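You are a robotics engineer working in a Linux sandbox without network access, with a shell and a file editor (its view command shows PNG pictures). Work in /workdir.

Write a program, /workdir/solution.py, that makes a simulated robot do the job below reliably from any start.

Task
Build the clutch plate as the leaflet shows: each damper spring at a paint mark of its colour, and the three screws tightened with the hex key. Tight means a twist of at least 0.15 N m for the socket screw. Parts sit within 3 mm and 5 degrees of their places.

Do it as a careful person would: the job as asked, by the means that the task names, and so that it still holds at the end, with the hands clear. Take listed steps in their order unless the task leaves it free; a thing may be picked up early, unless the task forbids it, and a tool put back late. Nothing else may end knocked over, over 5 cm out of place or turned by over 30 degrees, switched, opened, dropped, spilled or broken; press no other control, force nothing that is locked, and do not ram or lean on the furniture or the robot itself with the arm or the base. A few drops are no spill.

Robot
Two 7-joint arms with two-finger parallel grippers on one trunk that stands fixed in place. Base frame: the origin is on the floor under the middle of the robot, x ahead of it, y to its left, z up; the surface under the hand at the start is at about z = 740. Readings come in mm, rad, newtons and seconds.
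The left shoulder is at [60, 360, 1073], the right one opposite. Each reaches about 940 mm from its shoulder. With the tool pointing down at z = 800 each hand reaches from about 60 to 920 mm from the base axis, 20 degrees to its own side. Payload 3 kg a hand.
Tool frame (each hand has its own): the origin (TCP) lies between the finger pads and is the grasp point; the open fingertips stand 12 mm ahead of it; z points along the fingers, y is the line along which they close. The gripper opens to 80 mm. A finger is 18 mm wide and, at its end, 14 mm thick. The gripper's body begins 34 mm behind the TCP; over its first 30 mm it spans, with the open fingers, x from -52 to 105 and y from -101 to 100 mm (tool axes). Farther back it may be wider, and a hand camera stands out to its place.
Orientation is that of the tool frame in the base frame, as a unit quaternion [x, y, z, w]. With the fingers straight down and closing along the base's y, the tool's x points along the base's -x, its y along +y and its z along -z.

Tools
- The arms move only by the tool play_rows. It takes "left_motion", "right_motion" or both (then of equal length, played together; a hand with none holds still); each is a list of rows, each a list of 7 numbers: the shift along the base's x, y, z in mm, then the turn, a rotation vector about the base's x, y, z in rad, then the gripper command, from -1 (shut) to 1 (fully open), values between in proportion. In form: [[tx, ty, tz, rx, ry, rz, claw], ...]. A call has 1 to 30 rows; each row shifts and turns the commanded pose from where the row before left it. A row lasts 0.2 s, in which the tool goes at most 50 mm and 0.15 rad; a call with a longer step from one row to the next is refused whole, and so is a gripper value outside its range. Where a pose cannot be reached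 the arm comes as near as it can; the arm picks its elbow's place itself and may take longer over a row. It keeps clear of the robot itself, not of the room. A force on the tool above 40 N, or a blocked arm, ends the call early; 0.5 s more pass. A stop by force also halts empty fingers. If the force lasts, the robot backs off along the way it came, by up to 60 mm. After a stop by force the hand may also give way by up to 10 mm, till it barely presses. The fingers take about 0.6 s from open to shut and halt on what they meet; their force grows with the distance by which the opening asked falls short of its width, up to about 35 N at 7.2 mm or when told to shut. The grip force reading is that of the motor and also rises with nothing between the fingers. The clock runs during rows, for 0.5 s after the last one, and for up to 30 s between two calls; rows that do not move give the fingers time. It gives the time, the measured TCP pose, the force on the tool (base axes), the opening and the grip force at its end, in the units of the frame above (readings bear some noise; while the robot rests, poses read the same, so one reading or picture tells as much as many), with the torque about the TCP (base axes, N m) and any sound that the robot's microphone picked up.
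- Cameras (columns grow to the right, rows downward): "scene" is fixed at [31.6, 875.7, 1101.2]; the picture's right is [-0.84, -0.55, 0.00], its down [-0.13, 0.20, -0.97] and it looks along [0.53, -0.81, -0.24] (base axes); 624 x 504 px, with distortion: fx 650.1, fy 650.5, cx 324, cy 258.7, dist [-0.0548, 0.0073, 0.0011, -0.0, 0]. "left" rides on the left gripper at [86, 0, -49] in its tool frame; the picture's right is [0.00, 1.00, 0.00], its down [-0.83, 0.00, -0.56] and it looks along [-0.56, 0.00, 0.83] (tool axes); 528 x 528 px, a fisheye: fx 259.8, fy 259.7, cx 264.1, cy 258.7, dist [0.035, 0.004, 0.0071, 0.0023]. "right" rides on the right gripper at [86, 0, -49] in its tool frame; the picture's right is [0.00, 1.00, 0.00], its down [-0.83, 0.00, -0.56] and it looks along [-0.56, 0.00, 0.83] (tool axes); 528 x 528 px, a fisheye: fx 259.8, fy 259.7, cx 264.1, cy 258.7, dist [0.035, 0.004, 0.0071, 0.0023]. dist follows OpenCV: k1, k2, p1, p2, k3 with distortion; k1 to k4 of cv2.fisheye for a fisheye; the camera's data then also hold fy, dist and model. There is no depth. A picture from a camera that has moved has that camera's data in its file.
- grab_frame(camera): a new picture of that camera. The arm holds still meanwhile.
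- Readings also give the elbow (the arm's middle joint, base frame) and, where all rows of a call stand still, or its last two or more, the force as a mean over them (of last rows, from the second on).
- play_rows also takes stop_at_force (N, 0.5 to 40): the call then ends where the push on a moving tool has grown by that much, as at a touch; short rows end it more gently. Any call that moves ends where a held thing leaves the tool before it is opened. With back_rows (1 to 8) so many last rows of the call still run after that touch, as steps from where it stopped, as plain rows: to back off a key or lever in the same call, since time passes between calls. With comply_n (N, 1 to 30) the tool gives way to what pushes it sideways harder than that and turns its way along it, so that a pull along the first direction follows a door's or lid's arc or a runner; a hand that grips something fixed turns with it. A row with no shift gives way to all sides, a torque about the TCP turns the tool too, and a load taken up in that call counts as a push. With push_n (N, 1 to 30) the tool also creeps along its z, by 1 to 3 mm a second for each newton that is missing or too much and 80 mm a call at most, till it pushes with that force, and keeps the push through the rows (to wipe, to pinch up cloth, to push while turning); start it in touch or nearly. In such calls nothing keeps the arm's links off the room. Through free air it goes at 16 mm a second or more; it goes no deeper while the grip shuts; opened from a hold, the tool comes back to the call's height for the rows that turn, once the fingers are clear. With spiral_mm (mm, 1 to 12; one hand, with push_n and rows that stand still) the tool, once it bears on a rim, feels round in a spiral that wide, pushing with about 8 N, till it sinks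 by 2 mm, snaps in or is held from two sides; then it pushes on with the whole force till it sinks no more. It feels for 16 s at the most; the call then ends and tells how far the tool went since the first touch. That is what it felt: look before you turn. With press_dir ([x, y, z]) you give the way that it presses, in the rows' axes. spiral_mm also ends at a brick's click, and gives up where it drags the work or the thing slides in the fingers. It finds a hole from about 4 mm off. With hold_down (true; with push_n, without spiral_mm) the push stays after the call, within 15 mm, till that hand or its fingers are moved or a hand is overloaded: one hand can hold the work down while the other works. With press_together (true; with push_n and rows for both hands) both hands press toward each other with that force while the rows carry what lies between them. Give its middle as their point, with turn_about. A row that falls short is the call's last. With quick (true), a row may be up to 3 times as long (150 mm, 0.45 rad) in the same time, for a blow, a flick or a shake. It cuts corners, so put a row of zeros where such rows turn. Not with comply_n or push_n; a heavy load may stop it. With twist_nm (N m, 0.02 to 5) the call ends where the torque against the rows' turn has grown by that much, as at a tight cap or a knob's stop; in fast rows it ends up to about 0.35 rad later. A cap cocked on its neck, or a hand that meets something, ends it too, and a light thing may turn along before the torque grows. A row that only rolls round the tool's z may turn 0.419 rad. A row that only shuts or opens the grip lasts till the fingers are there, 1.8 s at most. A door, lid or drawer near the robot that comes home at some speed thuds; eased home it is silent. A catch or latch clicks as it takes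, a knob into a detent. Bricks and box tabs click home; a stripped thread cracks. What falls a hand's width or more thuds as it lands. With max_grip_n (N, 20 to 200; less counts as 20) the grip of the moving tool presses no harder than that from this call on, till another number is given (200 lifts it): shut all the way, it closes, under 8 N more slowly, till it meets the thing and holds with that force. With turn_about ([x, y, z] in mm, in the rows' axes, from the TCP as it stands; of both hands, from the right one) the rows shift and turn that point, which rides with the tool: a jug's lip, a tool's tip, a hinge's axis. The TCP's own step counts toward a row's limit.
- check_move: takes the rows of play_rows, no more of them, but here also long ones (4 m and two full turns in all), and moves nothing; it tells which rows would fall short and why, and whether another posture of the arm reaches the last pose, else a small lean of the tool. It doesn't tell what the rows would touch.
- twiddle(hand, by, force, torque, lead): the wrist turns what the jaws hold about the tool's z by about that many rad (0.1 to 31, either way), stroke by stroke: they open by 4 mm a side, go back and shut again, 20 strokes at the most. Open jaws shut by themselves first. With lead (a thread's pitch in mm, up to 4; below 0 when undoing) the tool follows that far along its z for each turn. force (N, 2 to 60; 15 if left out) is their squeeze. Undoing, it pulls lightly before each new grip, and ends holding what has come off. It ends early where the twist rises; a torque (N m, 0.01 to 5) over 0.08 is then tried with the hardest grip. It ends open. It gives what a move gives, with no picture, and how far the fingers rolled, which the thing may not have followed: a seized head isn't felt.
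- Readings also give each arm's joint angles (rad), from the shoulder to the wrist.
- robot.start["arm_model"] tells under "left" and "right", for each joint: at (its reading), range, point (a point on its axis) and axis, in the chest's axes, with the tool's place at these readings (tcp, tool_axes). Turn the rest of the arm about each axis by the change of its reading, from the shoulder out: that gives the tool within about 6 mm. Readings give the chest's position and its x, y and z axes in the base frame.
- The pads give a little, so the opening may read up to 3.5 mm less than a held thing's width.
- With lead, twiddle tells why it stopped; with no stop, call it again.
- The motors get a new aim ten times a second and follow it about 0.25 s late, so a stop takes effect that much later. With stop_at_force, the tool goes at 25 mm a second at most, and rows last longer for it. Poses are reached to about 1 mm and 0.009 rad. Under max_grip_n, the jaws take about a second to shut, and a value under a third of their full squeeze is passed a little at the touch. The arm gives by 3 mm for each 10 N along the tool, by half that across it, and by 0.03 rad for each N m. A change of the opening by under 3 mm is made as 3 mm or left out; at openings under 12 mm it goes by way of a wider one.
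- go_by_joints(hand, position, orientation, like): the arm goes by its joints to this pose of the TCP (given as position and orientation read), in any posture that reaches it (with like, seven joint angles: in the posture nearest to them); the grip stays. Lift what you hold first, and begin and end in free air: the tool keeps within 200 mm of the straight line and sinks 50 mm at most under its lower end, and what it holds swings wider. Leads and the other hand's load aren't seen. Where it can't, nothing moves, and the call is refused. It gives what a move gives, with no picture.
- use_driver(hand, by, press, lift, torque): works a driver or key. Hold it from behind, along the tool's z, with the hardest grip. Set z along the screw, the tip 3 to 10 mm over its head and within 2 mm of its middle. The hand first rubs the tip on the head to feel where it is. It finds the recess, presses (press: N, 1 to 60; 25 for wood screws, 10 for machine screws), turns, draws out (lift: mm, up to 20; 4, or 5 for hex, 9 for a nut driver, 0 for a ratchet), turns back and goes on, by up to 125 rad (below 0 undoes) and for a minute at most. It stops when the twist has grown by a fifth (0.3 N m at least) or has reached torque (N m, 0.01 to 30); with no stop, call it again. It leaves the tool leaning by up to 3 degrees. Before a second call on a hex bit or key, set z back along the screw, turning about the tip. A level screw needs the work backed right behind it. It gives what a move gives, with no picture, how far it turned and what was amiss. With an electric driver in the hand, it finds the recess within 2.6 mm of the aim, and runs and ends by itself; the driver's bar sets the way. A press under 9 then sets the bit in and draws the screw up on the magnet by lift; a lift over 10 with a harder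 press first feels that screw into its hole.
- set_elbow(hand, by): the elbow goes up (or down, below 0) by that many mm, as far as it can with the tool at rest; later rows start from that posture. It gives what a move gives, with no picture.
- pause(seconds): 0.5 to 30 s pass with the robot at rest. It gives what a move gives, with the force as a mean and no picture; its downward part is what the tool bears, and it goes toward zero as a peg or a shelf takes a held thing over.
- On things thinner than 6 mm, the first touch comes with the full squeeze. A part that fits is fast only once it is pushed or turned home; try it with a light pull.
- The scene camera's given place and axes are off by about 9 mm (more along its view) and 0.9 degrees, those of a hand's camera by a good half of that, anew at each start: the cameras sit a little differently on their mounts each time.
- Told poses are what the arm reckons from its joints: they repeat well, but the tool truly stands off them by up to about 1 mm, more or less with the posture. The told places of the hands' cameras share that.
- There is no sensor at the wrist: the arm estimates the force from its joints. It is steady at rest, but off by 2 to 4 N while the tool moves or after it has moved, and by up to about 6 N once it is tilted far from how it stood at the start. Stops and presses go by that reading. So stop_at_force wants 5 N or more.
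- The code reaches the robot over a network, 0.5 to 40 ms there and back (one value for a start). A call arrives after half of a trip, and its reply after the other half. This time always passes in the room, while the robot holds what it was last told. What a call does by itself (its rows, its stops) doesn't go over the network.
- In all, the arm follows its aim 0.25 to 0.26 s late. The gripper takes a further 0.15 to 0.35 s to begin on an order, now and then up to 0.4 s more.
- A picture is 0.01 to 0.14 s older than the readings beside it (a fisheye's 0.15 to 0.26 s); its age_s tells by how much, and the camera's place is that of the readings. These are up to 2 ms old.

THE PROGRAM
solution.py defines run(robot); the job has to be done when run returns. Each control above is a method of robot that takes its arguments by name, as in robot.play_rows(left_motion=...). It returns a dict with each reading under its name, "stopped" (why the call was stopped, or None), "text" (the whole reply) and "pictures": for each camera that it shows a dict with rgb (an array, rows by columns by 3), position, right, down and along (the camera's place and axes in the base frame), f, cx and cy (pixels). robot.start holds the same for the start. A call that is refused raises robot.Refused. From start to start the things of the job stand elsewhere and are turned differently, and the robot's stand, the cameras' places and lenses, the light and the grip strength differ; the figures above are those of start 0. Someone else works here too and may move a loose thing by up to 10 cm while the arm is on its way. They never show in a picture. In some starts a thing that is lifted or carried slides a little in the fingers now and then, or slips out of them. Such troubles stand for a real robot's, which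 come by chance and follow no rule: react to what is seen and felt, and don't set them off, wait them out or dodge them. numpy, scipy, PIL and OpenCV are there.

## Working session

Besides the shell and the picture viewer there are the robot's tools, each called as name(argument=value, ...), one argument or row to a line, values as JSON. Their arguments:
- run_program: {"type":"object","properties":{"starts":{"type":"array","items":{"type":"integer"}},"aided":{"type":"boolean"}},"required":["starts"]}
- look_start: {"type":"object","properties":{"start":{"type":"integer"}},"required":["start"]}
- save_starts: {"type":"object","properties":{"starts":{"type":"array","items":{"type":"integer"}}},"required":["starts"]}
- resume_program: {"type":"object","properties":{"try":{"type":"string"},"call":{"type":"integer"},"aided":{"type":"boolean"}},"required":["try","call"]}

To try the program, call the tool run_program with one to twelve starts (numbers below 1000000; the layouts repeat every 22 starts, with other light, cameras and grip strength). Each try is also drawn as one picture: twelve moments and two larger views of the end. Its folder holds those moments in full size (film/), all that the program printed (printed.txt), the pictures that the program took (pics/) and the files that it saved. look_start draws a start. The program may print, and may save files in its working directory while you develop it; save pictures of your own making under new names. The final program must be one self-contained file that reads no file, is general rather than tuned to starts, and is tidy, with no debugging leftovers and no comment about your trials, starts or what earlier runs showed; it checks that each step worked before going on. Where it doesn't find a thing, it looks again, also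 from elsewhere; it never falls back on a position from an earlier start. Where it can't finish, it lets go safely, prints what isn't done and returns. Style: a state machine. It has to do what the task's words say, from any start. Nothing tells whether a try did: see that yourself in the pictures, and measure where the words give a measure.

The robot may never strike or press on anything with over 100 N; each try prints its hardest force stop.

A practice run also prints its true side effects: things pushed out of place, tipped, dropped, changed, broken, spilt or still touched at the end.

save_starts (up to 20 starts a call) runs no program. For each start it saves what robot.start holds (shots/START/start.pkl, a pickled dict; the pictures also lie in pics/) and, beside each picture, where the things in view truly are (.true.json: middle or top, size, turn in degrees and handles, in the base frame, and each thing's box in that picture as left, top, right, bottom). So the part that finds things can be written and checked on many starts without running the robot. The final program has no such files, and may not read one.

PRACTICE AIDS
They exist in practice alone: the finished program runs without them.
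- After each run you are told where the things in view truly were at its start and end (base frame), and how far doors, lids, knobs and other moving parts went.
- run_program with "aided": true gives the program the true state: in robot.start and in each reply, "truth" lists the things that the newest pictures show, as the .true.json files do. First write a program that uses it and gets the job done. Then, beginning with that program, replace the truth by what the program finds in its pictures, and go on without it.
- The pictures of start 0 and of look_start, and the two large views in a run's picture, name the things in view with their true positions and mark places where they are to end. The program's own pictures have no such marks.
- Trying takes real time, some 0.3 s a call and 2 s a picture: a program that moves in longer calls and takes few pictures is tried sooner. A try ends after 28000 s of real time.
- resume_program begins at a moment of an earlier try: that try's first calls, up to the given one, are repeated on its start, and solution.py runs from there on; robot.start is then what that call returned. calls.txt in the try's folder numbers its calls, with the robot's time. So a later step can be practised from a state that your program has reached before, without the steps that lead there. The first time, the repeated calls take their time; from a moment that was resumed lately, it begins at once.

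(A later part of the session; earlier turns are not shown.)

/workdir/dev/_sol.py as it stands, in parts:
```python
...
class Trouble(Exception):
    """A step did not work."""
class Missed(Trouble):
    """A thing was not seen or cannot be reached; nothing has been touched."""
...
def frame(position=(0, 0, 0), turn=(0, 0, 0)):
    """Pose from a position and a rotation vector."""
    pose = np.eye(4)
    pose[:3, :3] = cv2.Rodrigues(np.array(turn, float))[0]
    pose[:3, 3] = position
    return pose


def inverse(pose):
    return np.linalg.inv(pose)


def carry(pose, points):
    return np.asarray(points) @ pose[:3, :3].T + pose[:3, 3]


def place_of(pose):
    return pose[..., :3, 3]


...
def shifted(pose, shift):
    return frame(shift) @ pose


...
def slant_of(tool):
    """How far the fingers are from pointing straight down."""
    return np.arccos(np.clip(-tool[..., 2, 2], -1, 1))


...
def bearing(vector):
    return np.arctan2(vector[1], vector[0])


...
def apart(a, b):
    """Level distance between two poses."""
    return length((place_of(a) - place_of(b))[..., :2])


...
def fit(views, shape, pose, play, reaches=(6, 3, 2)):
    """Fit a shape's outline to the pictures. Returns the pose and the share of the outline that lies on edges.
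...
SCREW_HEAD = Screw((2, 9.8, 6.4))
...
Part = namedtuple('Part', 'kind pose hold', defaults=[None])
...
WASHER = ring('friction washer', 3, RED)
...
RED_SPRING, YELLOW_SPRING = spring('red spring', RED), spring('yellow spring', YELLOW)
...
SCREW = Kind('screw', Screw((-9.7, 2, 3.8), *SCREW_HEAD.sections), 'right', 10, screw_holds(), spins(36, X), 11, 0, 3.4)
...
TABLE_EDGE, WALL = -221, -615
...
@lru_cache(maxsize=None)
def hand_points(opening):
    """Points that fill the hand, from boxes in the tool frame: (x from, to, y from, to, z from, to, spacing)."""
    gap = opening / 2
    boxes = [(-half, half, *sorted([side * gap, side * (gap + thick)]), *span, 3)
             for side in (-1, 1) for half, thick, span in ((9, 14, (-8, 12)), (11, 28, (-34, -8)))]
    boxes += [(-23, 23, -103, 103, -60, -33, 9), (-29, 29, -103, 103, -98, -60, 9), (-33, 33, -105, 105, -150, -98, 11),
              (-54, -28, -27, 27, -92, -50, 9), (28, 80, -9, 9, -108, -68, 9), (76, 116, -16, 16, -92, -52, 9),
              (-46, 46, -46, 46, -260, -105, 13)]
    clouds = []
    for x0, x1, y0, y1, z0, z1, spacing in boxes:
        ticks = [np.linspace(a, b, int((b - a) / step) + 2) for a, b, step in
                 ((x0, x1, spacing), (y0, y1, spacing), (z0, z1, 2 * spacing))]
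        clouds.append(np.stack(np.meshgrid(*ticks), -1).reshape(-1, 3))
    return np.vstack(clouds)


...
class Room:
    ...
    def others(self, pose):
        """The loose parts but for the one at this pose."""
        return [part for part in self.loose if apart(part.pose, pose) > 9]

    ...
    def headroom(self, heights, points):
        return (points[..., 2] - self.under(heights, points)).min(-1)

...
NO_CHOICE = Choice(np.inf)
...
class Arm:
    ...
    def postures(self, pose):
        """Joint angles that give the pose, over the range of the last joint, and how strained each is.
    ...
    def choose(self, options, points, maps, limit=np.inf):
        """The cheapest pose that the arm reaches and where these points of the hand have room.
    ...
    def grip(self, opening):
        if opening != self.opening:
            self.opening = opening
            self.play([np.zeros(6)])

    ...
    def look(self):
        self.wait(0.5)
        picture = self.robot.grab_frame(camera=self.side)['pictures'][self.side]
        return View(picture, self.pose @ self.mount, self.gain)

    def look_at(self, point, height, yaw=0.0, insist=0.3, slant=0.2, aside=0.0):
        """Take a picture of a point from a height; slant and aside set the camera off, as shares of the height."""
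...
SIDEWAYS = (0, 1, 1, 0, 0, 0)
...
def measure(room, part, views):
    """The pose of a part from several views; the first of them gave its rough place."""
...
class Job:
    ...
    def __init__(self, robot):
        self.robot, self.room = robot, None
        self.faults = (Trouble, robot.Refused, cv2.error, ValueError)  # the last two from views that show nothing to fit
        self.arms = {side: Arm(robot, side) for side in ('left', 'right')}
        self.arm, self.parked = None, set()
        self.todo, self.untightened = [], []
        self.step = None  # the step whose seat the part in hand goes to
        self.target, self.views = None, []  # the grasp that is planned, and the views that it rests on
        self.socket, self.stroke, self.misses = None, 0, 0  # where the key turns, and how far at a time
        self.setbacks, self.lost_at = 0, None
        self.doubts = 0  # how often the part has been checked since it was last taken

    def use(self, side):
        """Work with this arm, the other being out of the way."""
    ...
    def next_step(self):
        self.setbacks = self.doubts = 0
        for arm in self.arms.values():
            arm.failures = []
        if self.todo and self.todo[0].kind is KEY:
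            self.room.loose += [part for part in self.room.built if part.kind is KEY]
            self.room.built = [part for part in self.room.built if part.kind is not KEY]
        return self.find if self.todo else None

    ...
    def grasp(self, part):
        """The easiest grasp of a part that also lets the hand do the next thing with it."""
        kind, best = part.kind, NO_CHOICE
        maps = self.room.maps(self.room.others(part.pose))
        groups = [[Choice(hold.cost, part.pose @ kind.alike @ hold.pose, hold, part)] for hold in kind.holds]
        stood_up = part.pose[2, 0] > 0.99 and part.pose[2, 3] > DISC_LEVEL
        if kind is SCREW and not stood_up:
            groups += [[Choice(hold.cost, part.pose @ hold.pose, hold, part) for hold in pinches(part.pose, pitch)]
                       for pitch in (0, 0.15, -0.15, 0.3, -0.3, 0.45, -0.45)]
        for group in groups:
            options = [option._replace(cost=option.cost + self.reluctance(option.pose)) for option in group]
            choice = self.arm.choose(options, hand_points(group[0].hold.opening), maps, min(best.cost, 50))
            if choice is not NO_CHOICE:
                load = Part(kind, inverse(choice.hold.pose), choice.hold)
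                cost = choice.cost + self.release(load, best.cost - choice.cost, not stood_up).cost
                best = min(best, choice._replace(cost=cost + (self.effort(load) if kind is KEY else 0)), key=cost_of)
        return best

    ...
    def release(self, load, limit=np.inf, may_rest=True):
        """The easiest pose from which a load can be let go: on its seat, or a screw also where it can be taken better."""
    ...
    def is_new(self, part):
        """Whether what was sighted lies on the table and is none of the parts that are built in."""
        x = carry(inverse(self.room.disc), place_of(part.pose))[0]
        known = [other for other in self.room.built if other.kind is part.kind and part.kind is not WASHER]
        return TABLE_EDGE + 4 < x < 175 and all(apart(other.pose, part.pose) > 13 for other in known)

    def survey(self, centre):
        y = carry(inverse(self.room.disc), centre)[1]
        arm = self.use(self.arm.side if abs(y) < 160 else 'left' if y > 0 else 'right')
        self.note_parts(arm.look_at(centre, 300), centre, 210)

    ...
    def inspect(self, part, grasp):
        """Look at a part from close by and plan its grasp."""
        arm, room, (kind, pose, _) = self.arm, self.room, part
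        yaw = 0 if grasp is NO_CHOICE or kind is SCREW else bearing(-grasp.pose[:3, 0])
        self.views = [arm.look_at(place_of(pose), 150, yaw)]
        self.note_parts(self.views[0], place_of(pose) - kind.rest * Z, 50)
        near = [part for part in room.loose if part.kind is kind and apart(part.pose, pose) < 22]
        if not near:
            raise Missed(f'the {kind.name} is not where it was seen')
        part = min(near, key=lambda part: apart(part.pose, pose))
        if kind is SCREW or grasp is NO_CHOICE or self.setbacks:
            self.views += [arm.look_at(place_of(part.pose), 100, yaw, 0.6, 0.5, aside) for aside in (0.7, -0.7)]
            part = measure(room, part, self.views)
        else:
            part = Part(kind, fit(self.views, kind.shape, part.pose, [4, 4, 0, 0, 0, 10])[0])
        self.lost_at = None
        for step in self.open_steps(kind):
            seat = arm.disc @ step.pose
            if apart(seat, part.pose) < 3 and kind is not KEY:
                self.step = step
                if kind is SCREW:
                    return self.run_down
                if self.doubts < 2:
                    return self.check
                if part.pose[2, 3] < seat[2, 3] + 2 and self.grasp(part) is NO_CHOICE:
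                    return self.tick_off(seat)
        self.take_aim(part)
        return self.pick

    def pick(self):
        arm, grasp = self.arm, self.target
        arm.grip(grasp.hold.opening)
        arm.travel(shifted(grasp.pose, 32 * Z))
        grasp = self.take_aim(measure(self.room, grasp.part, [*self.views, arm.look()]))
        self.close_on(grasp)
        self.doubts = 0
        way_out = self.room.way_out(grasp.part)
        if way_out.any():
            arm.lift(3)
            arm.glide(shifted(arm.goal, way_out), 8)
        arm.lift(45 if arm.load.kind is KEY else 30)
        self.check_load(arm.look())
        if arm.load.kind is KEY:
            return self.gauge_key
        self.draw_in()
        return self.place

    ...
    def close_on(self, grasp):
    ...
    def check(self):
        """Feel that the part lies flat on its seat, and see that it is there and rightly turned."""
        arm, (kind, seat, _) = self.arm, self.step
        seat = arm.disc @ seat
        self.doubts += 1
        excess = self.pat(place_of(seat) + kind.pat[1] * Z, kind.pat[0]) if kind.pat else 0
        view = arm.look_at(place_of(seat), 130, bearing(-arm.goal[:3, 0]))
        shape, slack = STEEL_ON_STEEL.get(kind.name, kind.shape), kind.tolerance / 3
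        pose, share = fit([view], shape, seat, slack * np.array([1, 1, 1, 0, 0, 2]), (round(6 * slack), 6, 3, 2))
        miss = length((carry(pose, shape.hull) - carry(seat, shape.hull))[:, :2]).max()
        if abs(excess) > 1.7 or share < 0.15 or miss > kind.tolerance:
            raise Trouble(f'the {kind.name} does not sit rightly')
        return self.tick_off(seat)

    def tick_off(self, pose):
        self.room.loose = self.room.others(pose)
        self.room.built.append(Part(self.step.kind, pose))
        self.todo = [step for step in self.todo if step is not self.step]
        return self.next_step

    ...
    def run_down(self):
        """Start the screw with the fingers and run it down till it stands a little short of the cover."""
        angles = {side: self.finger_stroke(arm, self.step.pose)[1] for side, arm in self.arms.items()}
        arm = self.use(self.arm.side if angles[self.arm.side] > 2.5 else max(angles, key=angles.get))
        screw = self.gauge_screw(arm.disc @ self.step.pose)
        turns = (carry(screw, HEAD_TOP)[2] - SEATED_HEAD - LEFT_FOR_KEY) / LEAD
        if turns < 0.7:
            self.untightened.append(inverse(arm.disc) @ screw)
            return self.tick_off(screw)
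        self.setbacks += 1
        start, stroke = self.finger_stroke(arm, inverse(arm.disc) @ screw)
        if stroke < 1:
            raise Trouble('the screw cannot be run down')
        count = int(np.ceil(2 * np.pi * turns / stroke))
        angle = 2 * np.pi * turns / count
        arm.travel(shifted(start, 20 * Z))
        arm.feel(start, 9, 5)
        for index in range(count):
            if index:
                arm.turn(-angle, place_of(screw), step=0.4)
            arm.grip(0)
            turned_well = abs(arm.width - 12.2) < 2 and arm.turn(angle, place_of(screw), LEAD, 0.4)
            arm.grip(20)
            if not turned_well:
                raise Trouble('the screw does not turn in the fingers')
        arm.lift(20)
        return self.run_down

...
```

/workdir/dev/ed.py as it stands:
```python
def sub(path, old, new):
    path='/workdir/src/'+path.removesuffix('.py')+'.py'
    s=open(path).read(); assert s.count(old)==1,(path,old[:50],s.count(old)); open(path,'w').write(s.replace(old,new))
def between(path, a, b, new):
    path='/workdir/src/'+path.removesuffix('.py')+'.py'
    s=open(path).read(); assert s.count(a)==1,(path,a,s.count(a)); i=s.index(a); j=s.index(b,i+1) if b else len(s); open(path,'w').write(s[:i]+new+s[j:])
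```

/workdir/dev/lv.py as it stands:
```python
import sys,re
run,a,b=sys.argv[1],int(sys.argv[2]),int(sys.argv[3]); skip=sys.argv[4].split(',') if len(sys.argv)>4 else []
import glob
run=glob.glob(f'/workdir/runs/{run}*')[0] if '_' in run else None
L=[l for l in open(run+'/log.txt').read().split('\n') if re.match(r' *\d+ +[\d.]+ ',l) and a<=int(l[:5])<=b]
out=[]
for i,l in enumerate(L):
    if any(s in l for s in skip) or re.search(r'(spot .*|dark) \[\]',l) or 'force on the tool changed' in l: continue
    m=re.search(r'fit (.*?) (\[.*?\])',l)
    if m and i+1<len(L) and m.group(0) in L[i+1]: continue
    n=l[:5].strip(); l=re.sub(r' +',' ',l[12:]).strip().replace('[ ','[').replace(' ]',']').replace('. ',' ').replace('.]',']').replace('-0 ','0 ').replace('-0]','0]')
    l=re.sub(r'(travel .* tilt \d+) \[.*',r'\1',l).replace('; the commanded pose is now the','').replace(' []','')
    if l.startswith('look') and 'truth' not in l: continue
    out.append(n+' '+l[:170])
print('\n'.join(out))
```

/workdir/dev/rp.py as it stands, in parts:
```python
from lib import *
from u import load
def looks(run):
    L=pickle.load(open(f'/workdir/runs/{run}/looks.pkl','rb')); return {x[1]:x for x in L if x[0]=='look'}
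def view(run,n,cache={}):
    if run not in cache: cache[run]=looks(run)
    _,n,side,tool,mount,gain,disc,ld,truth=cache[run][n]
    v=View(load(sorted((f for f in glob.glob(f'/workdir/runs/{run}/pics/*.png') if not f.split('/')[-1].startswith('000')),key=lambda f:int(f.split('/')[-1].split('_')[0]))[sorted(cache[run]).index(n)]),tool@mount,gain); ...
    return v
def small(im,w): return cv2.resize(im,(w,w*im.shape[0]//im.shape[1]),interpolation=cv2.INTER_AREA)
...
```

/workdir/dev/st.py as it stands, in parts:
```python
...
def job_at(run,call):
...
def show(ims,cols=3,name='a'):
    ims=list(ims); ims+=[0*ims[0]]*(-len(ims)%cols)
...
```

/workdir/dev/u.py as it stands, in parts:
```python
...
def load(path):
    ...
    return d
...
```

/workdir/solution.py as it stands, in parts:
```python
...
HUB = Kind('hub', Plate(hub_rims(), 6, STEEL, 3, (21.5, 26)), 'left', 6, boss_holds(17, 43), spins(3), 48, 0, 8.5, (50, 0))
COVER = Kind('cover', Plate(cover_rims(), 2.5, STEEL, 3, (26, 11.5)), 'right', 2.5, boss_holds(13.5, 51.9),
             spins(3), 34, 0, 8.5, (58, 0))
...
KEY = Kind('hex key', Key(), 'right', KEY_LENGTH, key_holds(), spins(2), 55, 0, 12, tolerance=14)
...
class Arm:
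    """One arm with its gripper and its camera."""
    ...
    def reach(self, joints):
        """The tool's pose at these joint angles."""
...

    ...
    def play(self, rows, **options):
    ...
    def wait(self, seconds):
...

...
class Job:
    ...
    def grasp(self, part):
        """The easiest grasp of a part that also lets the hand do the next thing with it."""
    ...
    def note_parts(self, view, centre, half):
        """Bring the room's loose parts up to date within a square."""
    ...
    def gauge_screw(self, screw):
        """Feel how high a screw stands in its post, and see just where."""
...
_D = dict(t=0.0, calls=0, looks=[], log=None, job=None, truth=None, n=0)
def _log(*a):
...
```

View /workdir/runs/025_start179/film.png

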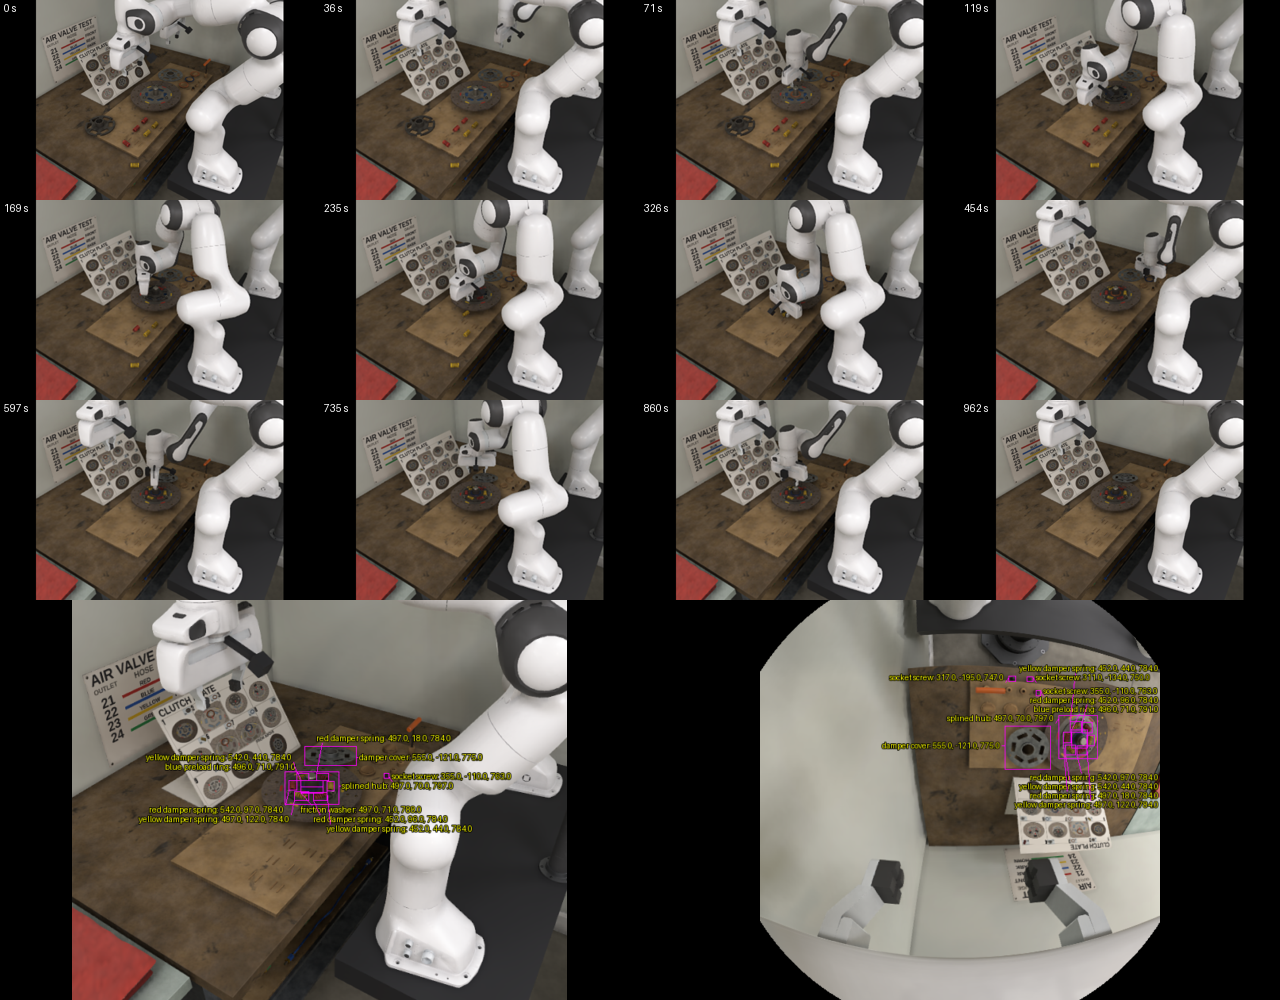

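```bash
cd /workdir/dev && python lv.py 025_start179 437 466 "grip" | cut -c1-200; cat > t76.py <<'EOF'
from st import *
r='025_start179'
ims=[]
for n in (440,443,446,451,456,462):
    v=view(r,n); T=[t for t in v.truth if 'cover' in t['name']]; print(n,T); ims.append(np.clip(cv2.resize(v.rgb,(420,420))*1.2,0,255).astype(np.uint8))
show(ims,3)
EOF
python t76.py
```

```text
437 STATE find cover 5
438 travel right [569.8 -52.5 1005.3] yaw 0 tilt 0
440 spot cover [(0.59, [558.0, -122.0])]
441 travel right [605.4 -150.9 857.8] yaw -33 tilt 0
443 MISSED the cover is not where it was seen
444 travel right [452.4 -168.9 1005.3] yaw 0 tilt 0
446 spot cover [(0.48, [563.0, -120.0])]
447 travel right [400 -360 1370] yaw 0 tilt 0
449 travel left [607.7 -156.2 857.6] yaw -33 tilt 0
451 MISSED the cover is not where it was seen
453 travel left [400 470 1250] yaw 0 tilt 0
454 travel right [582.2 -269.1 1005.3] yaw 0 tilt 0
456 spot cover [(0.42, [557.0, -114.0])]
457 travel right [402.1 -308.8 993.3] yaw 0 tilt 0
460 travel right [502.8 71.1 1033.3] yaw 0 tilt 0
462 spot cover [(0.59, [499.0, 70.0])]
463 travel right [543.1 98.6 899.5] yaw 30 tilt 0
465 spot cover [(0.47, [496.0, 70.0])]
466 travel right [560.7 28 849.5] yaw 30 tilt 0
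440 [{'name': 'damper cover', 'centre': [555.0, -121.0, 775.0], 'size': [161.0, 159.0, 14.0], 'yaw': -90.0, 'tilt': 12, 'foot_top_z': [747.0, 803.0]}]
443 [{'name': 'damper cover', 'centre': [555.0, -121.0, 775.0], 'size': [161.0, 159.0, 14.0], 'yaw': -90.0, 'tilt': 12, 'foot_top_z': [747.0, 803.0]}]
446 [{'name': 'damper cover', 'centre': [555.0, -121.0, 775.0], 'size': [161.0, 159.0, 14.0], 'yaw': -90.0, 'tilt': 12, 'foot_top_z': [747.0, 803.0]}]
451 [{'name': 'damper cover', 'centre': [555.0, -121.0, 775.0], 'size': [161.0, 159.0, 14.0], 'yaw': -90.0, 'tilt': 12, 'foot_top_z': [747.0, 803.0]}]
456 [{'name': 'damper cover', 'centre': [555.0, -121.0, 775.0], 'size': [161.0, 159.0, 14.0], 'yaw': -90.0, 'tilt': 12, 'foot_top_z': [747.0, 803.0]}]
462 [{'name': 'damper cover', 'centre': [555.0, -121.0, 775.0], 'size': [161.0, 159.0, 14.0], 'yaw': -90.0, 'tilt': 12, 'foot_top_z': [747.0, 803.0]}]
```

View /workdir/v/a.png

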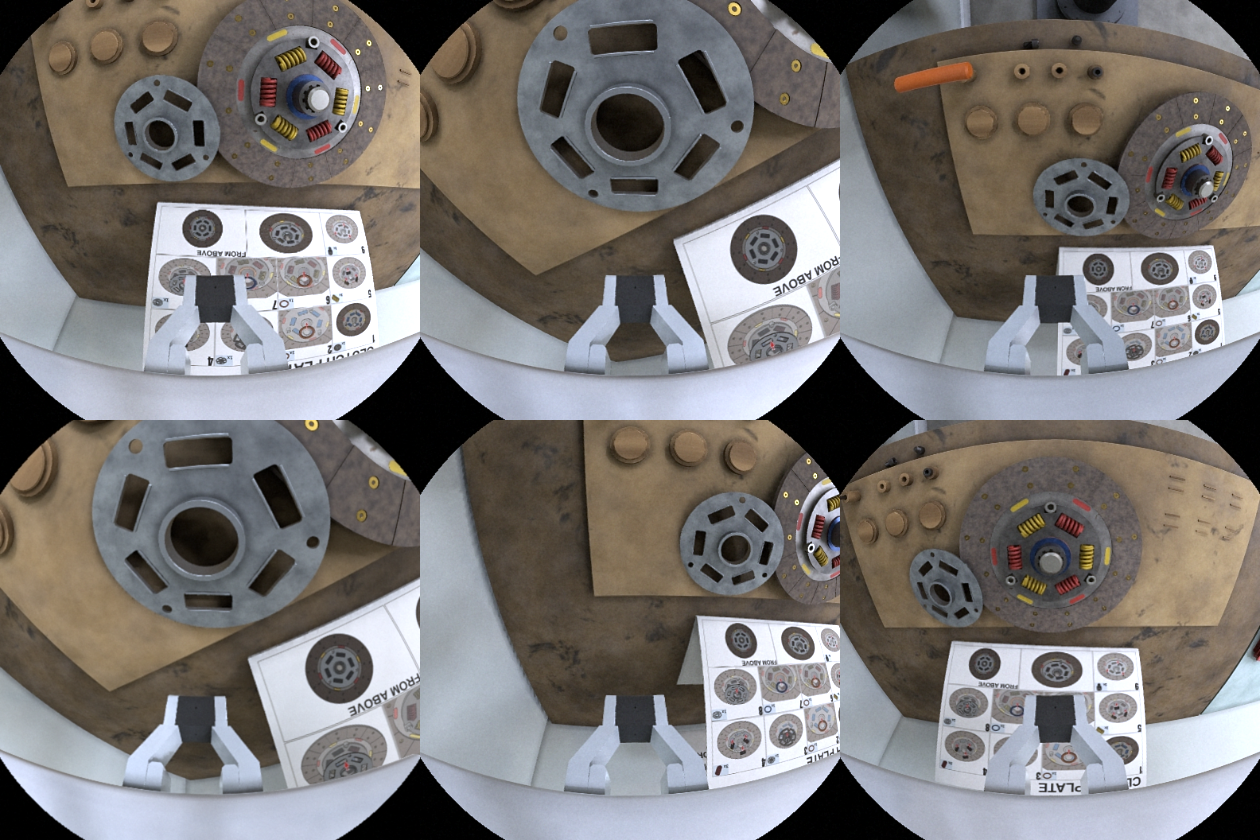

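```bash
cd /workdir/dev && python drops.py 25 | cut -c1-170; python lv.py 025_start197 180 208 "grip,travel" | cut -c1-200; echo ...; python lv.py 025_start197 274 300 "grip,travel" | cut -c1-200;  python lv.py 025_start189 380 392 "grip,spot" | cut -c1-200; grep -c REFUSED ../runs/025*/log.txt | cut -d/ -f3,4 | tr '\n' ' '; grep -h "out of reach" ../runs/025*/log.txt | cut -c1-200
```

```text
start179 198 yellow spring w 34.5 C [497.  70.] from [373. 270. 807.] at [453. 193. 819.] -> [([460.0, 221.0, 762.0], 146)] row 5
start179 326 friction washer w 57.1 C [497.  70.] from [ 424. -270.  800.] at [508. -48. 826.] -> [([503.0, -96.0, 765.0], 24)] row 11
start179 435 cover w 51.9 C [497.  70.] from [ 557. -188.  798.] at [544. -54. 842.] -> [([555.0, -121.0, 775.0], 12)] row 6
start186 136 red spring w 34.5 C [497. -80.] from [514. 292. 809.] at [514. 291. 806.] -> [([516.0, 303.0, 762.0], 4)] row 2
start191 162 red spring w 34.5 C [498.  21.] from [433. 287. 809.] at [433. 287. 807.] -> [] row 2
start194 164 red spring w 34.5 C [597.  20.] from [539. 418. 803.] at [538. 419. 806.] -> [([623.0, 447.0, 750.0], 167)] row 2
start194 236 yellow spring w 34.5 C [597.  20.] from [458. 468. 796.] at [496. 427. 800.] -> [([489.0, 460.0, 750.0], 58)] row 5
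start194 261 yellow spring w 34.5 C [597.  20.] from [488. 461. 794.] at [518. 426. 798.] -> [([501.0, 448.0, 750.0], 52)] row 3
start195 307 friction washer w 57.1 C [548.  20.] from [ 475. -320.  800.] at [ 516. -254.  817.] -> [([512.0, -281.0, 759.0], 11)] row 4
start197 207 yellow spring w 34.5 C [547. -30.] from [422. 169. 809.] at [423. 169. 807.] -> [] row 2
start197 462 screw w 12.2 C [547. -30.] from [ 405. -258.  808.] at [ 478. -186.  813.] -> [([427.0, -152.0, 758.0], 74)] row 9
start197 641 screw w 12.2 C [547. -30.] from [ 406. -305.  809.] at [ 554. -154.  823.] -> [([582.0, 31.0, 794.0], 0)] row 9
182 fit red spring [182] q=0.75 [502.3 -4.2 786.3] d [0.2 -0.1 2] deg [0 0 -0.5]
182 STATE next_step yellow spring 10
182 STATE find yellow spring 10
185 spot yellow spring [(0.78, [362.0, 290.0])]
185 fit yellow spring [185] q=0.53 [361.6 289.6 762.3] d [-0.7 -0.4 0] deg [0 0 3.8]
185 aim yellow spring [361.6 289.6 762.3] axis [175.7 0] cost 3.0 hold 0 0.0 slant 14 truth [([363.0, 289.0, 757.0], 28)]
185 STATE pick yellow spring 10
189 fit yellow spring [185, 189] q=0.64 [363.3 288.8 757.1] d [-0.1 -0.1 0] deg [0 0 0]
189 fit yellow spring [189] q=0.84 [363.2 288.9 757.4] d [-0.1 0.1 0.3] deg [0 0 0]
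189 MISSED the yellow spring cannot be grasped there
189 TROUBLE the yellow spring cannot be grasped there
189 STATE recover yellow spring 10
191 STATE find yellow spring 10
194 spot yellow spring [(0.75, [420.0, 168.0]), (0.74, [394.0, 218.0])]
200 fit yellow spring [194, 197, 200] q=0.56 [421.6 168.8 762] d [-0.2 0.2 0] deg [0 0 0]
200 fit yellow spring [200] q=0.54 [421.5 169.1 762.3] d [-0.1 0.3 0.3] deg [0 0 0]
200 aim yellow spring [421.6 168.8 762] axis [88.9 0] cost 1.9 hold 0 0.0 slant 0 truth [([421.0, 169.0, 762.0], 0)]
200 STATE pick yellow spring 10
203 fit yellow spring [194, 197, 200, 203] q=0.52 [421.6 168.5 762] d [-0.2 0 0] deg [0 0 0]
203 fit yellow spring [203] q=0.57 [422.5 168.2 763] d [0.9 -0.3 1] deg [0 0 0]
203 aim yellow spring [421.6 168.5 762] axis [88.9 0] cost 1.4 hold 0 0.0 slant 7 truth [([421.0, 169.0, 762.0], 0)]
205 feel [423.4 168.5 776.9] off [0.2 0.4 0.4] F [-0.2, 1.3, 0.4] w 48.4
207 ! play_rows stopped in row 2 (left hand): the held thing left the tool
207 TROUBLE the left arm did not get to its place
207 STATE recover yellow spring 10
...
274 pat 0.1
277 fit yellow spring [277] q=0.84 [592.1 -56 786.3] d [-0.1 0.1 2] deg [0 0 0.2]
277 STATE next_step yellow spring 8
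277 STATE find yellow spring 8
280 spot yellow spring [(0.77, [363.0, 291.0])]
280 fit yellow spring [280] q=0.54 [361.5 289.7 762.3] d [-1.3 -1 0] deg [0 0 5.1]
280 aim yellow spring [361.5 289.7 762.3] axis [176.9 0] cost 2.9 hold 0 0.0 slant 14 truth [([363.0, 289.0, 757.0], 28)]
280 STATE pick yellow spring 8
284 fit yellow spring [280, 284] q=0.69 [363.5 288.8 756.9] d [0 -0.4 0] deg [0 0 0]
284 fit yellow spring [284] q=0.73 [363.6 288.8 757.3] d [0.1 0.1 0.4] deg [0 0 0]
284 MISSED the yellow spring cannot be grasped there
284 TROUBLE the yellow spring cannot be grasped there
284 STATE recover yellow spring 8
286 STATE find yellow spring 8
289 spot yellow spring [(0.77, [363.0, 291.0])]
295 fit yellow spring [289, 292, 295] q=0.54 [363.4 289.2 757.1] d [-0.1 0 0] deg [0 0 0]
295 fit yellow spring [295] q=0.77 [364.2 289.4 757.7] d [0.9 0.2 0.6] deg [0 0 0]
295 MISSED the yellow spring cannot be grasped there
299 spot yellow spring [(0.76, [363.0, 289.0])]
380 fit SCREW_HEAD [372, 375, 380] q=0.73 [304.9 -356.1 763.3] d [0 0 0] deg [0 0 0]
380 fit SCREW_HEAD [380] q=0.88 [305 -356 763.2] d [0.1 0.1 -0.1] deg [0 0 0]
380 aim screw [304.9 -356.1 763.3] axis [0 89.7] cost 10.8 hold 21 2 slant 20 truth [([305.0, -356.0, 763.0], 0)]
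380 STATE pick screw 4
384 travel right [310.5 -354 809] yaw 20 tilt 20
386 fit SCREW_HEAD [372, 375, 380, 386] q=0.74 [305 -356.2 763.3] d [0 0 0] deg [0 0 0]
386 fit SCREW_HEAD [386] q=0.86 [305 -356.2 763.3] d [0.1 0 0] deg [0 0 0]
386 aim screw [305 -356.2 763.3] axis [0 89.7] cost 10.7 hold 21 2 slant 20 truth [([305.0, -356.0, 763.0], 0)]
388 feel [310.6 -354.1 777] off [0.6 0.2 0] F [-1.3, -1.2, -1.4] w 22.1
390 TROUBLE the jaws did not close rightly on the screw
390 STATE recover screw 4
392 STATE find screw 4
025_start179/log.txt:0 025_start180/log.txt:0 025_start181/log.txt:0 025_start183/log.txt:2 025_start186/log.txt:0 025_start188/log.txt:0 025_start189/log.txt:1 025_start191/log.txt:0 025_start193/log.txt:0 025_start194/log.txt:0 025_start195/log.txt:0 025_start197/log.txt:0 
```

```bash
cd /workdir/dev && python lv.py 025_start197 296 335 "grip,spot,fit" | cut -c1-200; grep -A3 "^ 38[89]" ../runs/025_start189/log.txt | cut -c1-200 | head; cat > t77.py <<'EOF'
from st import *
r='025_start197'
j=job_at(r,286)
vs=[view(r,n) for n in (289,292,295)]
p=Part(YELLOW_SPRING,frame((363,290,762.3),(0,0,3.1)))
p=measure(j.room,p,vs); j.room.loose=[p]
print(place_of(p.pose),np.degrees(np.arcsin(p.pose[2,0])))
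arm=j.arm
maps=j.room.maps([])
for i,h in enumerate(p.kind.holds):
    if i not in (0,7,14,15,17,20,21,22,23): continue
    res=[]
    for a in p.kind.alike:
        pose=p.pose@a@h.pose
        hr=j.room.headroom(maps[-1][0],carry(pose,hand_points(h.opening)))
        if hr>0.2: res.append((round(np.degrees(bearing(-pose[:3,0]))), round(np.degrees(slant_of(pose))), [float(arm.postures(shifted(pose,l*Z))[1].min().round(1)) for l in (0,45,140)]))
    print(i,res[:3], j.release(Part(p.kind,inverse(h.pose),h)).cost)
EOF
python t77.py
```

```text
296 travel left [400 470 1250] yaw 0 tilt 0
297 travel right [369.2 336.9 867.4] yaw 82 tilt 0
300 travel right [435.7 305.2 817.4] yaw 82 tilt 0
303 travel right [297.1 325 817.4] yaw 82 tilt 0
305 aim yellow spring [363 288.8 757.2] axis [-2.2 29.8] cost 3.2 hold 0 0.0 slant 30 truth [([363.0, 289.0, 757.0], 28)]
305 STATE pick yellow spring 8
308 travel right [355.5 289 802.2] yaw 88 tilt 30
310 aim yellow spring [363 288.8 757.2] axis [-1.5 30] cost 3.1 hold 0 0.0 slant 30 truth [([363.0, 289.0, 757.0], 28)]
312 feel [355.4 289 770.2] off [-0.4 0.2 0.1] F [3.1, 0.0, 2.4] w 48.0
316 look right [355.4 289.3 799.9] w 35.3 truth-load [-0.1 0.1 0.4] y179.0 t28
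319 STATE place yellow spring 8
321 travel right [546.8 22.2 823.1] yaw 90 tilt 0
323 look right [546.3 22.2 823.3] w 35.3 truth-load [-0.3 0 0] y-179.0 t2
325 feel [546.8 22.2 804.6] off [-0.2 0 0.5] F [0.1, -0.7, 1.8] w 35.3
327 STATE check yellow spring 8
329 travel right [546.8 22 818] yaw 90 tilt 0
330 feel [546.8 22 800] off [-0.1 0.3 5.9] F [1.2, 0.6, 1.2] w 0.0
331 pat -0.1
332 travel right [546.6 72.7 869.4] yaw 90 tilt 0
334 STATE next_step friction washer 7
334 STATE find friction washer 7
 388  472.6   feel [ 310.6 -354.1  777. ] off [ 0.6  0.2 -0. ] F [-1.3, -1.2, -1.4] w 22.1
 389  473.7   grip right 0 -> 18.7
 390  475.0   grip right 22 -> 21.6
 390  475.0 TROUBLE the jaws did not close rightly on the screw
 390  475.0 STATE recover screw 4
[363.47 289.31 757.22] -30.125492184600095
0 [(-90, 30, [inf, inf, inf]), (90, 30, [inf, inf, inf])] 0.12311969145398964
7 [(-90, 30, [inf, inf, inf]), (90, 30, [inf, inf, inf]), (-86, 31, [inf, inf, inf])] 0.12314779831057798
14 [(-180, 30, [inf, inf, inf]), (0, 30, [inf, inf, inf]), (-180, 31, [inf, inf, inf])] 2.773421799917713
15 [(-180, 30, [inf, inf, inf]), (0, 30, [inf, inf, inf]), (-180, 31, [inf, inf, inf])] 2.807541577083844
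17 [(-180, 30, [inf, inf, inf]), (0, 30, [inf, inf, inf]), (-180, 31, [inf, inf, inf])] 1.2973555343474052
20 [(-180, 42, [inf, inf, inf]), (0, 19, [inf, inf, inf]), (178, 42, [inf, inf, inf])] 3.5400872175524642
21 [(-180, 19, [inf, inf, inf]), (-179, 20, [inf, inf, inf]), (179, 20, [inf, inf, inf])] 3.552720858316959
22 [(-180, 53, [inf, inf, inf]), (0, 7, [inf, 2.5, inf]), (176, 53, [inf, inf, inf])] inf
23 [(-180, 7, [inf, 2.5, inf]), (-177, 9, [1.6, 2.4, inf]), (177, 9, [inf, inf, inf])] inf
```

```bash
cd /workdir && cat runs/02[45]_*/log.txt | grep "aim screw" | grep "763.3\]" | sed -E 's/.*hold ([0-9]+) ([0-9.]+) slant ([0-9]+).*/\1 \2 \3/' | sort | uniq -c; cat runs/02[45]_*/log.txt | grep "aim screw" | grep -v "763.3\]" | sed -E 's/.*\[.* ([0-9]+)\.[0-9]*\] axis \[ *[-0-9.]+ +([-0-9]+)[.0-9 ]*\].*hold ([0-9]+) ([0-9.]+) slant ([0-9]+).*/z\1 rise\2 h\3 sl\5/' | sort | uniq -c | sort -k1nr | head -30
```

```text
     36 1 0.3 0
      6 21 2 20
      2 22 3 20
      4 26 2 20
     22 7 0.3 10
     20 z758 rise1 h61 sl15
     15 z758 rise15 h48 sl12
     12 z746 rise15 h66 sl0
     10 z758 rise15 h54 sl6
      9 z750 rise-89 h66 sl0
      9 z758 rise15 h42 sl19
      8 z746 rise1 h66 sl0
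      8 z758 rise1 h66 sl0
      4 z746 rise1 h66 sl17
      4 z758 rise15 h60 sl1
      3 z750 rise-89 h66 sl17
      2 z746 rise1 h62 sl15
      2 z746 rise1 h66 sl9
      2 z746 rise15 h42 sl19
      2 z750 rise-29 h66 sl0
      2 z750 rise-32 h66 sl0
      2 z750 rise-89 h66 sl26
      2 z750 rise-89 h66 sl9
      2 z758 rise1 h55 sl20
      2 z758 rise1 h66 sl17
      2 z758 rise1 h66 sl9
      2 z758 rise15 h61 sl10
      2 z762 rise-89 h66 sl0
      1  376  453.4   aim screw [365.  -47.3 750. ] axis [-31.2  46.5] cost 8.7 hold 16 3 slant 34 truth [([364.0, -47.0, 749.0], 46)]
      1  382  462.8   aim screw [364.9 -47.3 750. ] axis [-28.8  47.1] cost 8.5 hold 16 3 slant 34 truth [([364.0, -47.0, 749.0], 46)]
      1  508  621.8   aim screw [463.1  51.9 790. ] axis [11.9 89.7] cost 0.4 hold 0 0 slant 0 truth [([463.0, 52.0, 790.0], 0)]
      1  512  628.2   aim screw [463.2  51.8 790. ] axis [12.7 89.7] cost 0.4 hold 0 0 slant 0 truth [([463.0, 52.0, 790.0], 0)]
      1  541  692.6   aim screw [464.1 102.6 790. ] axis [-117.9   89.7] cost 0.4 hold 0 0 slant 0 truth [([464.0, 103.0, 790.0], 0)]
      1  545  697.9   aim screw [464.1 102.4 790. ] axis [59.2 89.7] cost 0.4 hold 0 0 slant 0 truth [([464.0, 103.0, 790.0], 0)]
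      1  546  738.6   aim screw [414.8   3.1 790. ] axis [-68.7  89.7] cost 0.5 hold 0 0 slant 0 truth [([414.0, 3.0, 790.0], 0)]
```

```bash
cd /workdir/dev && cat > e3.py <<'EOF'
from ed import *
sub('e_room','''def hand_points(opening):
    """Points that fill the hand, from boxes in the tool frame: (x from, to, y from, to, z from, to, spacing)."""
    gap = opening / 2
    boxes = [(-half, half, *sorted([side * gap, side * (gap + thick)]), *span, 3)
''','''def hand_points(opening, closing=0):
    """Points that fill the hand, whose jaws may close by so much.

    They come from boxes in the tool frame: (x from, to, y from, to, z from, to, spacing)."""
    gap = opening / 2
    boxes = [(-half, half, *sorted([side * (gap - closing / 2), side * (gap + thick)]), *span, 3)
''')
sub('h_job','''            choice = self.arm.choose(options, hand_points(group[0].hold.opening), maps, min(best.cost, 50))
''','''            hold = group[0].hold
            choice = self.arm.choose(options, hand_points(hold.opening, hold.opening - hold.width), maps, min(best.cost, 50))
''')
sub('h_job','''        self.doubts = 0  # how often the part has been checked since it was last taken
''','''        self.doubts = 0  # how often the part has been checked since it was last taken
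        self.vacant = []  # seats that have been felt to be empty since then
''')
sub('h_job','''        self.setbacks = self.doubts = 0
''','''        self.setbacks, self.doubts, self.vacant = 0, 0, []
''')
sub('h_job','''        self.close_on(grasp)
        self.doubts = 0
''','''        self.close_on(grasp)
        self.doubts, self.vacant = 0, []
''')
between('h_job','''        known = [other for other in self.room.built''','''    def survey''','''        known = [other.pose for other in self.room.built if other.kind is part.kind and part.kind is not WASHER]
        return TABLE_EDGE + 4 < x < 175 and all(apart(other, part.pose) > 13 for other in known + self.vacant)

''')
between('h_job','''        if not near:
''','''        self.lost_at = None
        for step''','''        if not near and (kind is SCREW or not self.setbacks):
            raise Missed(f'the {kind.name} is not where it was seen')
        part = min(near, key=lambda part: apart(part.pose, pose), default=part)  # a fallen part may lean too much to be spotted
        if kind is SCREW or grasp is NO_CHOICE or self.setbacks:
            self.views += [arm.look_at(place_of(part.pose), 100, yaw, 0.6, 0.5, aside) for aside in (0.7, -0.7)]
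            part = measure(room, part, self.views)
            if not self.is_new(part):
                raise Missed(f'what was sighted is no loose {kind.name}')
            room.loose = [part, *room.others(part.pose)]
        else:
            part = Part(kind, fit(self.views, kind.shape, part.pose, [4, 4, 0, 0, 0, 10])[0])
''')
sub('h_job','''        view = arm.look_at(place_of(seat), 130, bearing(-arm.goal[:3, 0]))
''','''        if excess < -2.5:
            self.rule_out(seat)
        view = arm.look_at(place_of(seat), 130, bearing(-arm.goal[:3, 0]))
''')
sub('h_job','''    def tick_off(self, pose):''','''    def rule_out(self, seat):
        self.vacant.append(seat)
        self.room.loose = self.room.others(seat)
        raise Trouble(f'there is no {self.step.kind.name} on its seat')

    def tick_off(self, pose):''')
sub('h_job','''        arm.grip(20)
        pose, share = fit([arm.look()], SCREW_HEAD, shifted(screw, excess * Z), SIDEWAYS, (3, 2))
        if share < 0.45 or apart(pose, screw) > 2.5 or not -9 < excess < 2:
''','''        if excess < -9:
            self.rule_out(screw)
        arm.grip(20)
        pose, share = fit([arm.look()], SCREW_HEAD, shifted(screw, excess * Z), SIDEWAYS, (3, 2))
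        if share < 0.45 or apart(pose, screw) > 2.5 or excess > 2:
''')
EOF
python e3.py; cd ..; for k in "friction washer 15" hub spring "friction washer 7" ring cover screw; do echo -n "$k: "; cat runs/02[45]_*/log.txt | grep -E "STATE (check|run_down)|  pat " | grep -A1 "$k" | grep " pat " | awk '{print $NF}' | sort -n | tr '\n' ' ' | cut -c1-900 | awk '{n=NF; print $1,$2,$3,$4,$5,"..",$(int(n/2)),"..",$(n-2),$(n-1),$n}'; done
```

```text
friction washer 15: -0.3 -0.2 -0.1 -0.1 -0.1 .. 0.1 .. 0.4 0.4 0.5
hub: -0.7 -0.4 -0.4 -0.3 -0.3 .. -0.1 .. 0.2 0.3 0.6
spring: -0.6 -0.6 -0.6 -0.5 -0.5 .. 0.2 .. 0.7 0.7 0.7
friction washer 7: -0.3 -0.3 -0.3 -0.1 -0.1 .. 0.0 .. 0.2 0.3 0.4
ring: -0.9 -0.7 -0.6 -0.6 -0.6 .. 0.1 .. 0.7 0.7 0.7
cover: -3.2 -3.1 -0.1 -0.0 0.1 .. 0.2 .. 0.6 0.7 1.1
screw: -2.5 -2.4 -2.4 -2.4 -2.4 .. -1.8 .. 4.5 4.5 4.5
```

```bash
cd /workdir/dev && python - <<'EOF'
from ed import *
between('h_job','''        part = min(near, key=lambda part: apart(part.pose, pose), default=part)''','''        self.lost_at = None
        for step''','''        rough = min(near, key=lambda part: apart(part.pose, pose), default=part)  # it may lean too much to be spotted
        if kind is SCREW or grasp is NO_CHOICE or self.setbacks:
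            self.views += [arm.look_at(place_of(rough.pose), 100, yaw, 0.6, 0.5, aside) for aside in (0.7, -0.7)]
            part = measure(room, rough, self.views)
            if not self.is_new(part):
                raise Missed(f'what was sighted is no loose {kind.name}')
        else:
            part = Part(kind, fit(self.views, kind.shape, rough.pose, [4, 4, 0, 0, 0, 10])[0])
        room.loose = [part, *[other for other in room.others(part.pose) if other is not rough]]
''')
EOF
cat > hook_slip.txt <<'EOF'
_S = dict(armed=False, n=0, rng=None, todo=None)
_follow, _swing = Arm.follow, Arm.swing
def _shed(a, poses):
    _S['armed'] = False; a.opening = a.width + 8; _log('   ! TESTSLIP the held thing left the tool', place_of(a.goal))
    _follow(a, poses); a.wait(0.5); a.opening = 0; a.play([np.zeros(6)]); a.goal = a.pose
def _f(a, poses, **k):
    if a.load and _S['armed'] and len(poses) > 3 and not k and apart(poses[0], poses[-1]) > 40:
        n = int(np.clip(_S['rng'].uniform(0.1, 1.15) * len(poses), 0, len(poses)) - 2)
        if n > 0 and not _follow(a, poses[:n]): return False
        _shed(a, poses[max(n, 0):max(n, 0) + 2]); return False
    return _follow(a, poses, **k)
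def _w(a, pose, joints):
    if a.load and _S['armed']:
        q = a.joints + (joints - a.joints) * min(1, _S['rng'].uniform(0.1, 1.1))
        if _swing(a, a.reach(q), q): _shed(a, [a.goal]); raise Trouble('test slip')
    return _swing(a, pose, joints)
Arm.follow, Arm.swing = _f, _w
def HOOK(job, state):
    name = state.__name__
    if _S['rng'] is None: _S['rng'] = np.random.default_rng(int(job.robot.start['pictures']['scene']['rgb'].sum()))
    if name == 'next_step':
        _S['n'] = 0
        if job.todo[0].kind is KEY: return None
    _S['armed'] = False
    if name == 'place':
        k = job.arm.load.kind; p = (0.45 if 'spring' in k.name else 0.55 if k is SCREW else 0.95) if _S['n'] == 0 else 0.3 if _S['n'] == 1 else 0
        _S['armed'] = _S['rng'].random() < p; _S['n'] += _S['armed']
    if name == 'run_down':
        screw = job.gauge_screw.__func__
        def quick():
            pose = job.gauge_screw(job.arm.disc @ job.step.pose); return job.tick_off(pose)
        return quick
    if job.setbacks >= 7 and job.todo[0].kind not in (HUB, COVER, WASHER) and not job.arm.load:
        _log('SKIPPED', job.todo[0].kind.name); print('skipped', job.todo[0].kind.name, _D['calls']); job.todo = job.todo[1:]; job.setbacks = 0; return HOOK(job, job.next_step)
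    return state
PATIENCE = 9
EOF
sed -i '/screw = job.gauge_screw.__func__/d' hook_slip.txt; cat mk.sh; ./mk.sh "$(cat hook_slip.txt)"; python -c "import ast;ast.parse(open('../solution.py').read())"; OMP_NUM_THREADS=1 timeout 570 python t65.py 1 13 9 10 | sed 's/ f[^c]*c/ c/'
cat > t78.py <<'EOF'
from st import *
r='025_start179'
j=job_at(r,437)
v=view(r,440); j.note_parts(v,np.array([544,-54,752.3]),210); p=[p for p in j.room.loose if p.kind is COVER][0]; print(place_of(p.pose))
t0=time.time(); p=measure(j.room,p,[view(r,443),view(r,451)]); print(place_of(p.pose),np.degrees(np.arccos(p.pose[2,2])),time.time()-t0)
g=j.grasp(p); print(g.cost)
EOF
python t78.py
```

```text
#!/bin/bash
# mk.sh [extra python]
cd /workdir; cat src/[a-z]_*.py dev/z_debug.py > solution.py; echo "$1" >> solution.py; python3 -c "import solution"
1 [447. -80.] c1J(92) s7(56)(r4.4) s*5(55)(l4.7) s*23+81J(80)> s12J(93)> s1J(37)(r4.5) low14 t27
13 [447. -80.] c1J(92) s*5(64)(l4.7) s*23+81J(74)> s12J(93)> s1J(77)(r4.4) s*27+76(40)> s13J(113)> s1J(37)(r4.5) low14 t34
9 [497. -80.] c1(77) s5(55)(r4.5) s29+84(41)> s12J(133)> s1(44)(r4.5) s*21+83J(70)> s12J(93)> s1(29)(r4.4) low14 t47
10 [497. -80.] c1J(152) s6X---x-------------[([428.0, -298.0, 855.0], 10)](65)(r4.5) s28+77(54)> s12J(93)> s1(45)(r4.5) s34+73(51)> s13J(133)> s1(29)(r4.4) low14 t42
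[ 558.  -122.   754.8]
[ 555.25 -120.27  770.78] 11.560565580997833 1.841059923171997
1.4052257096094514
```

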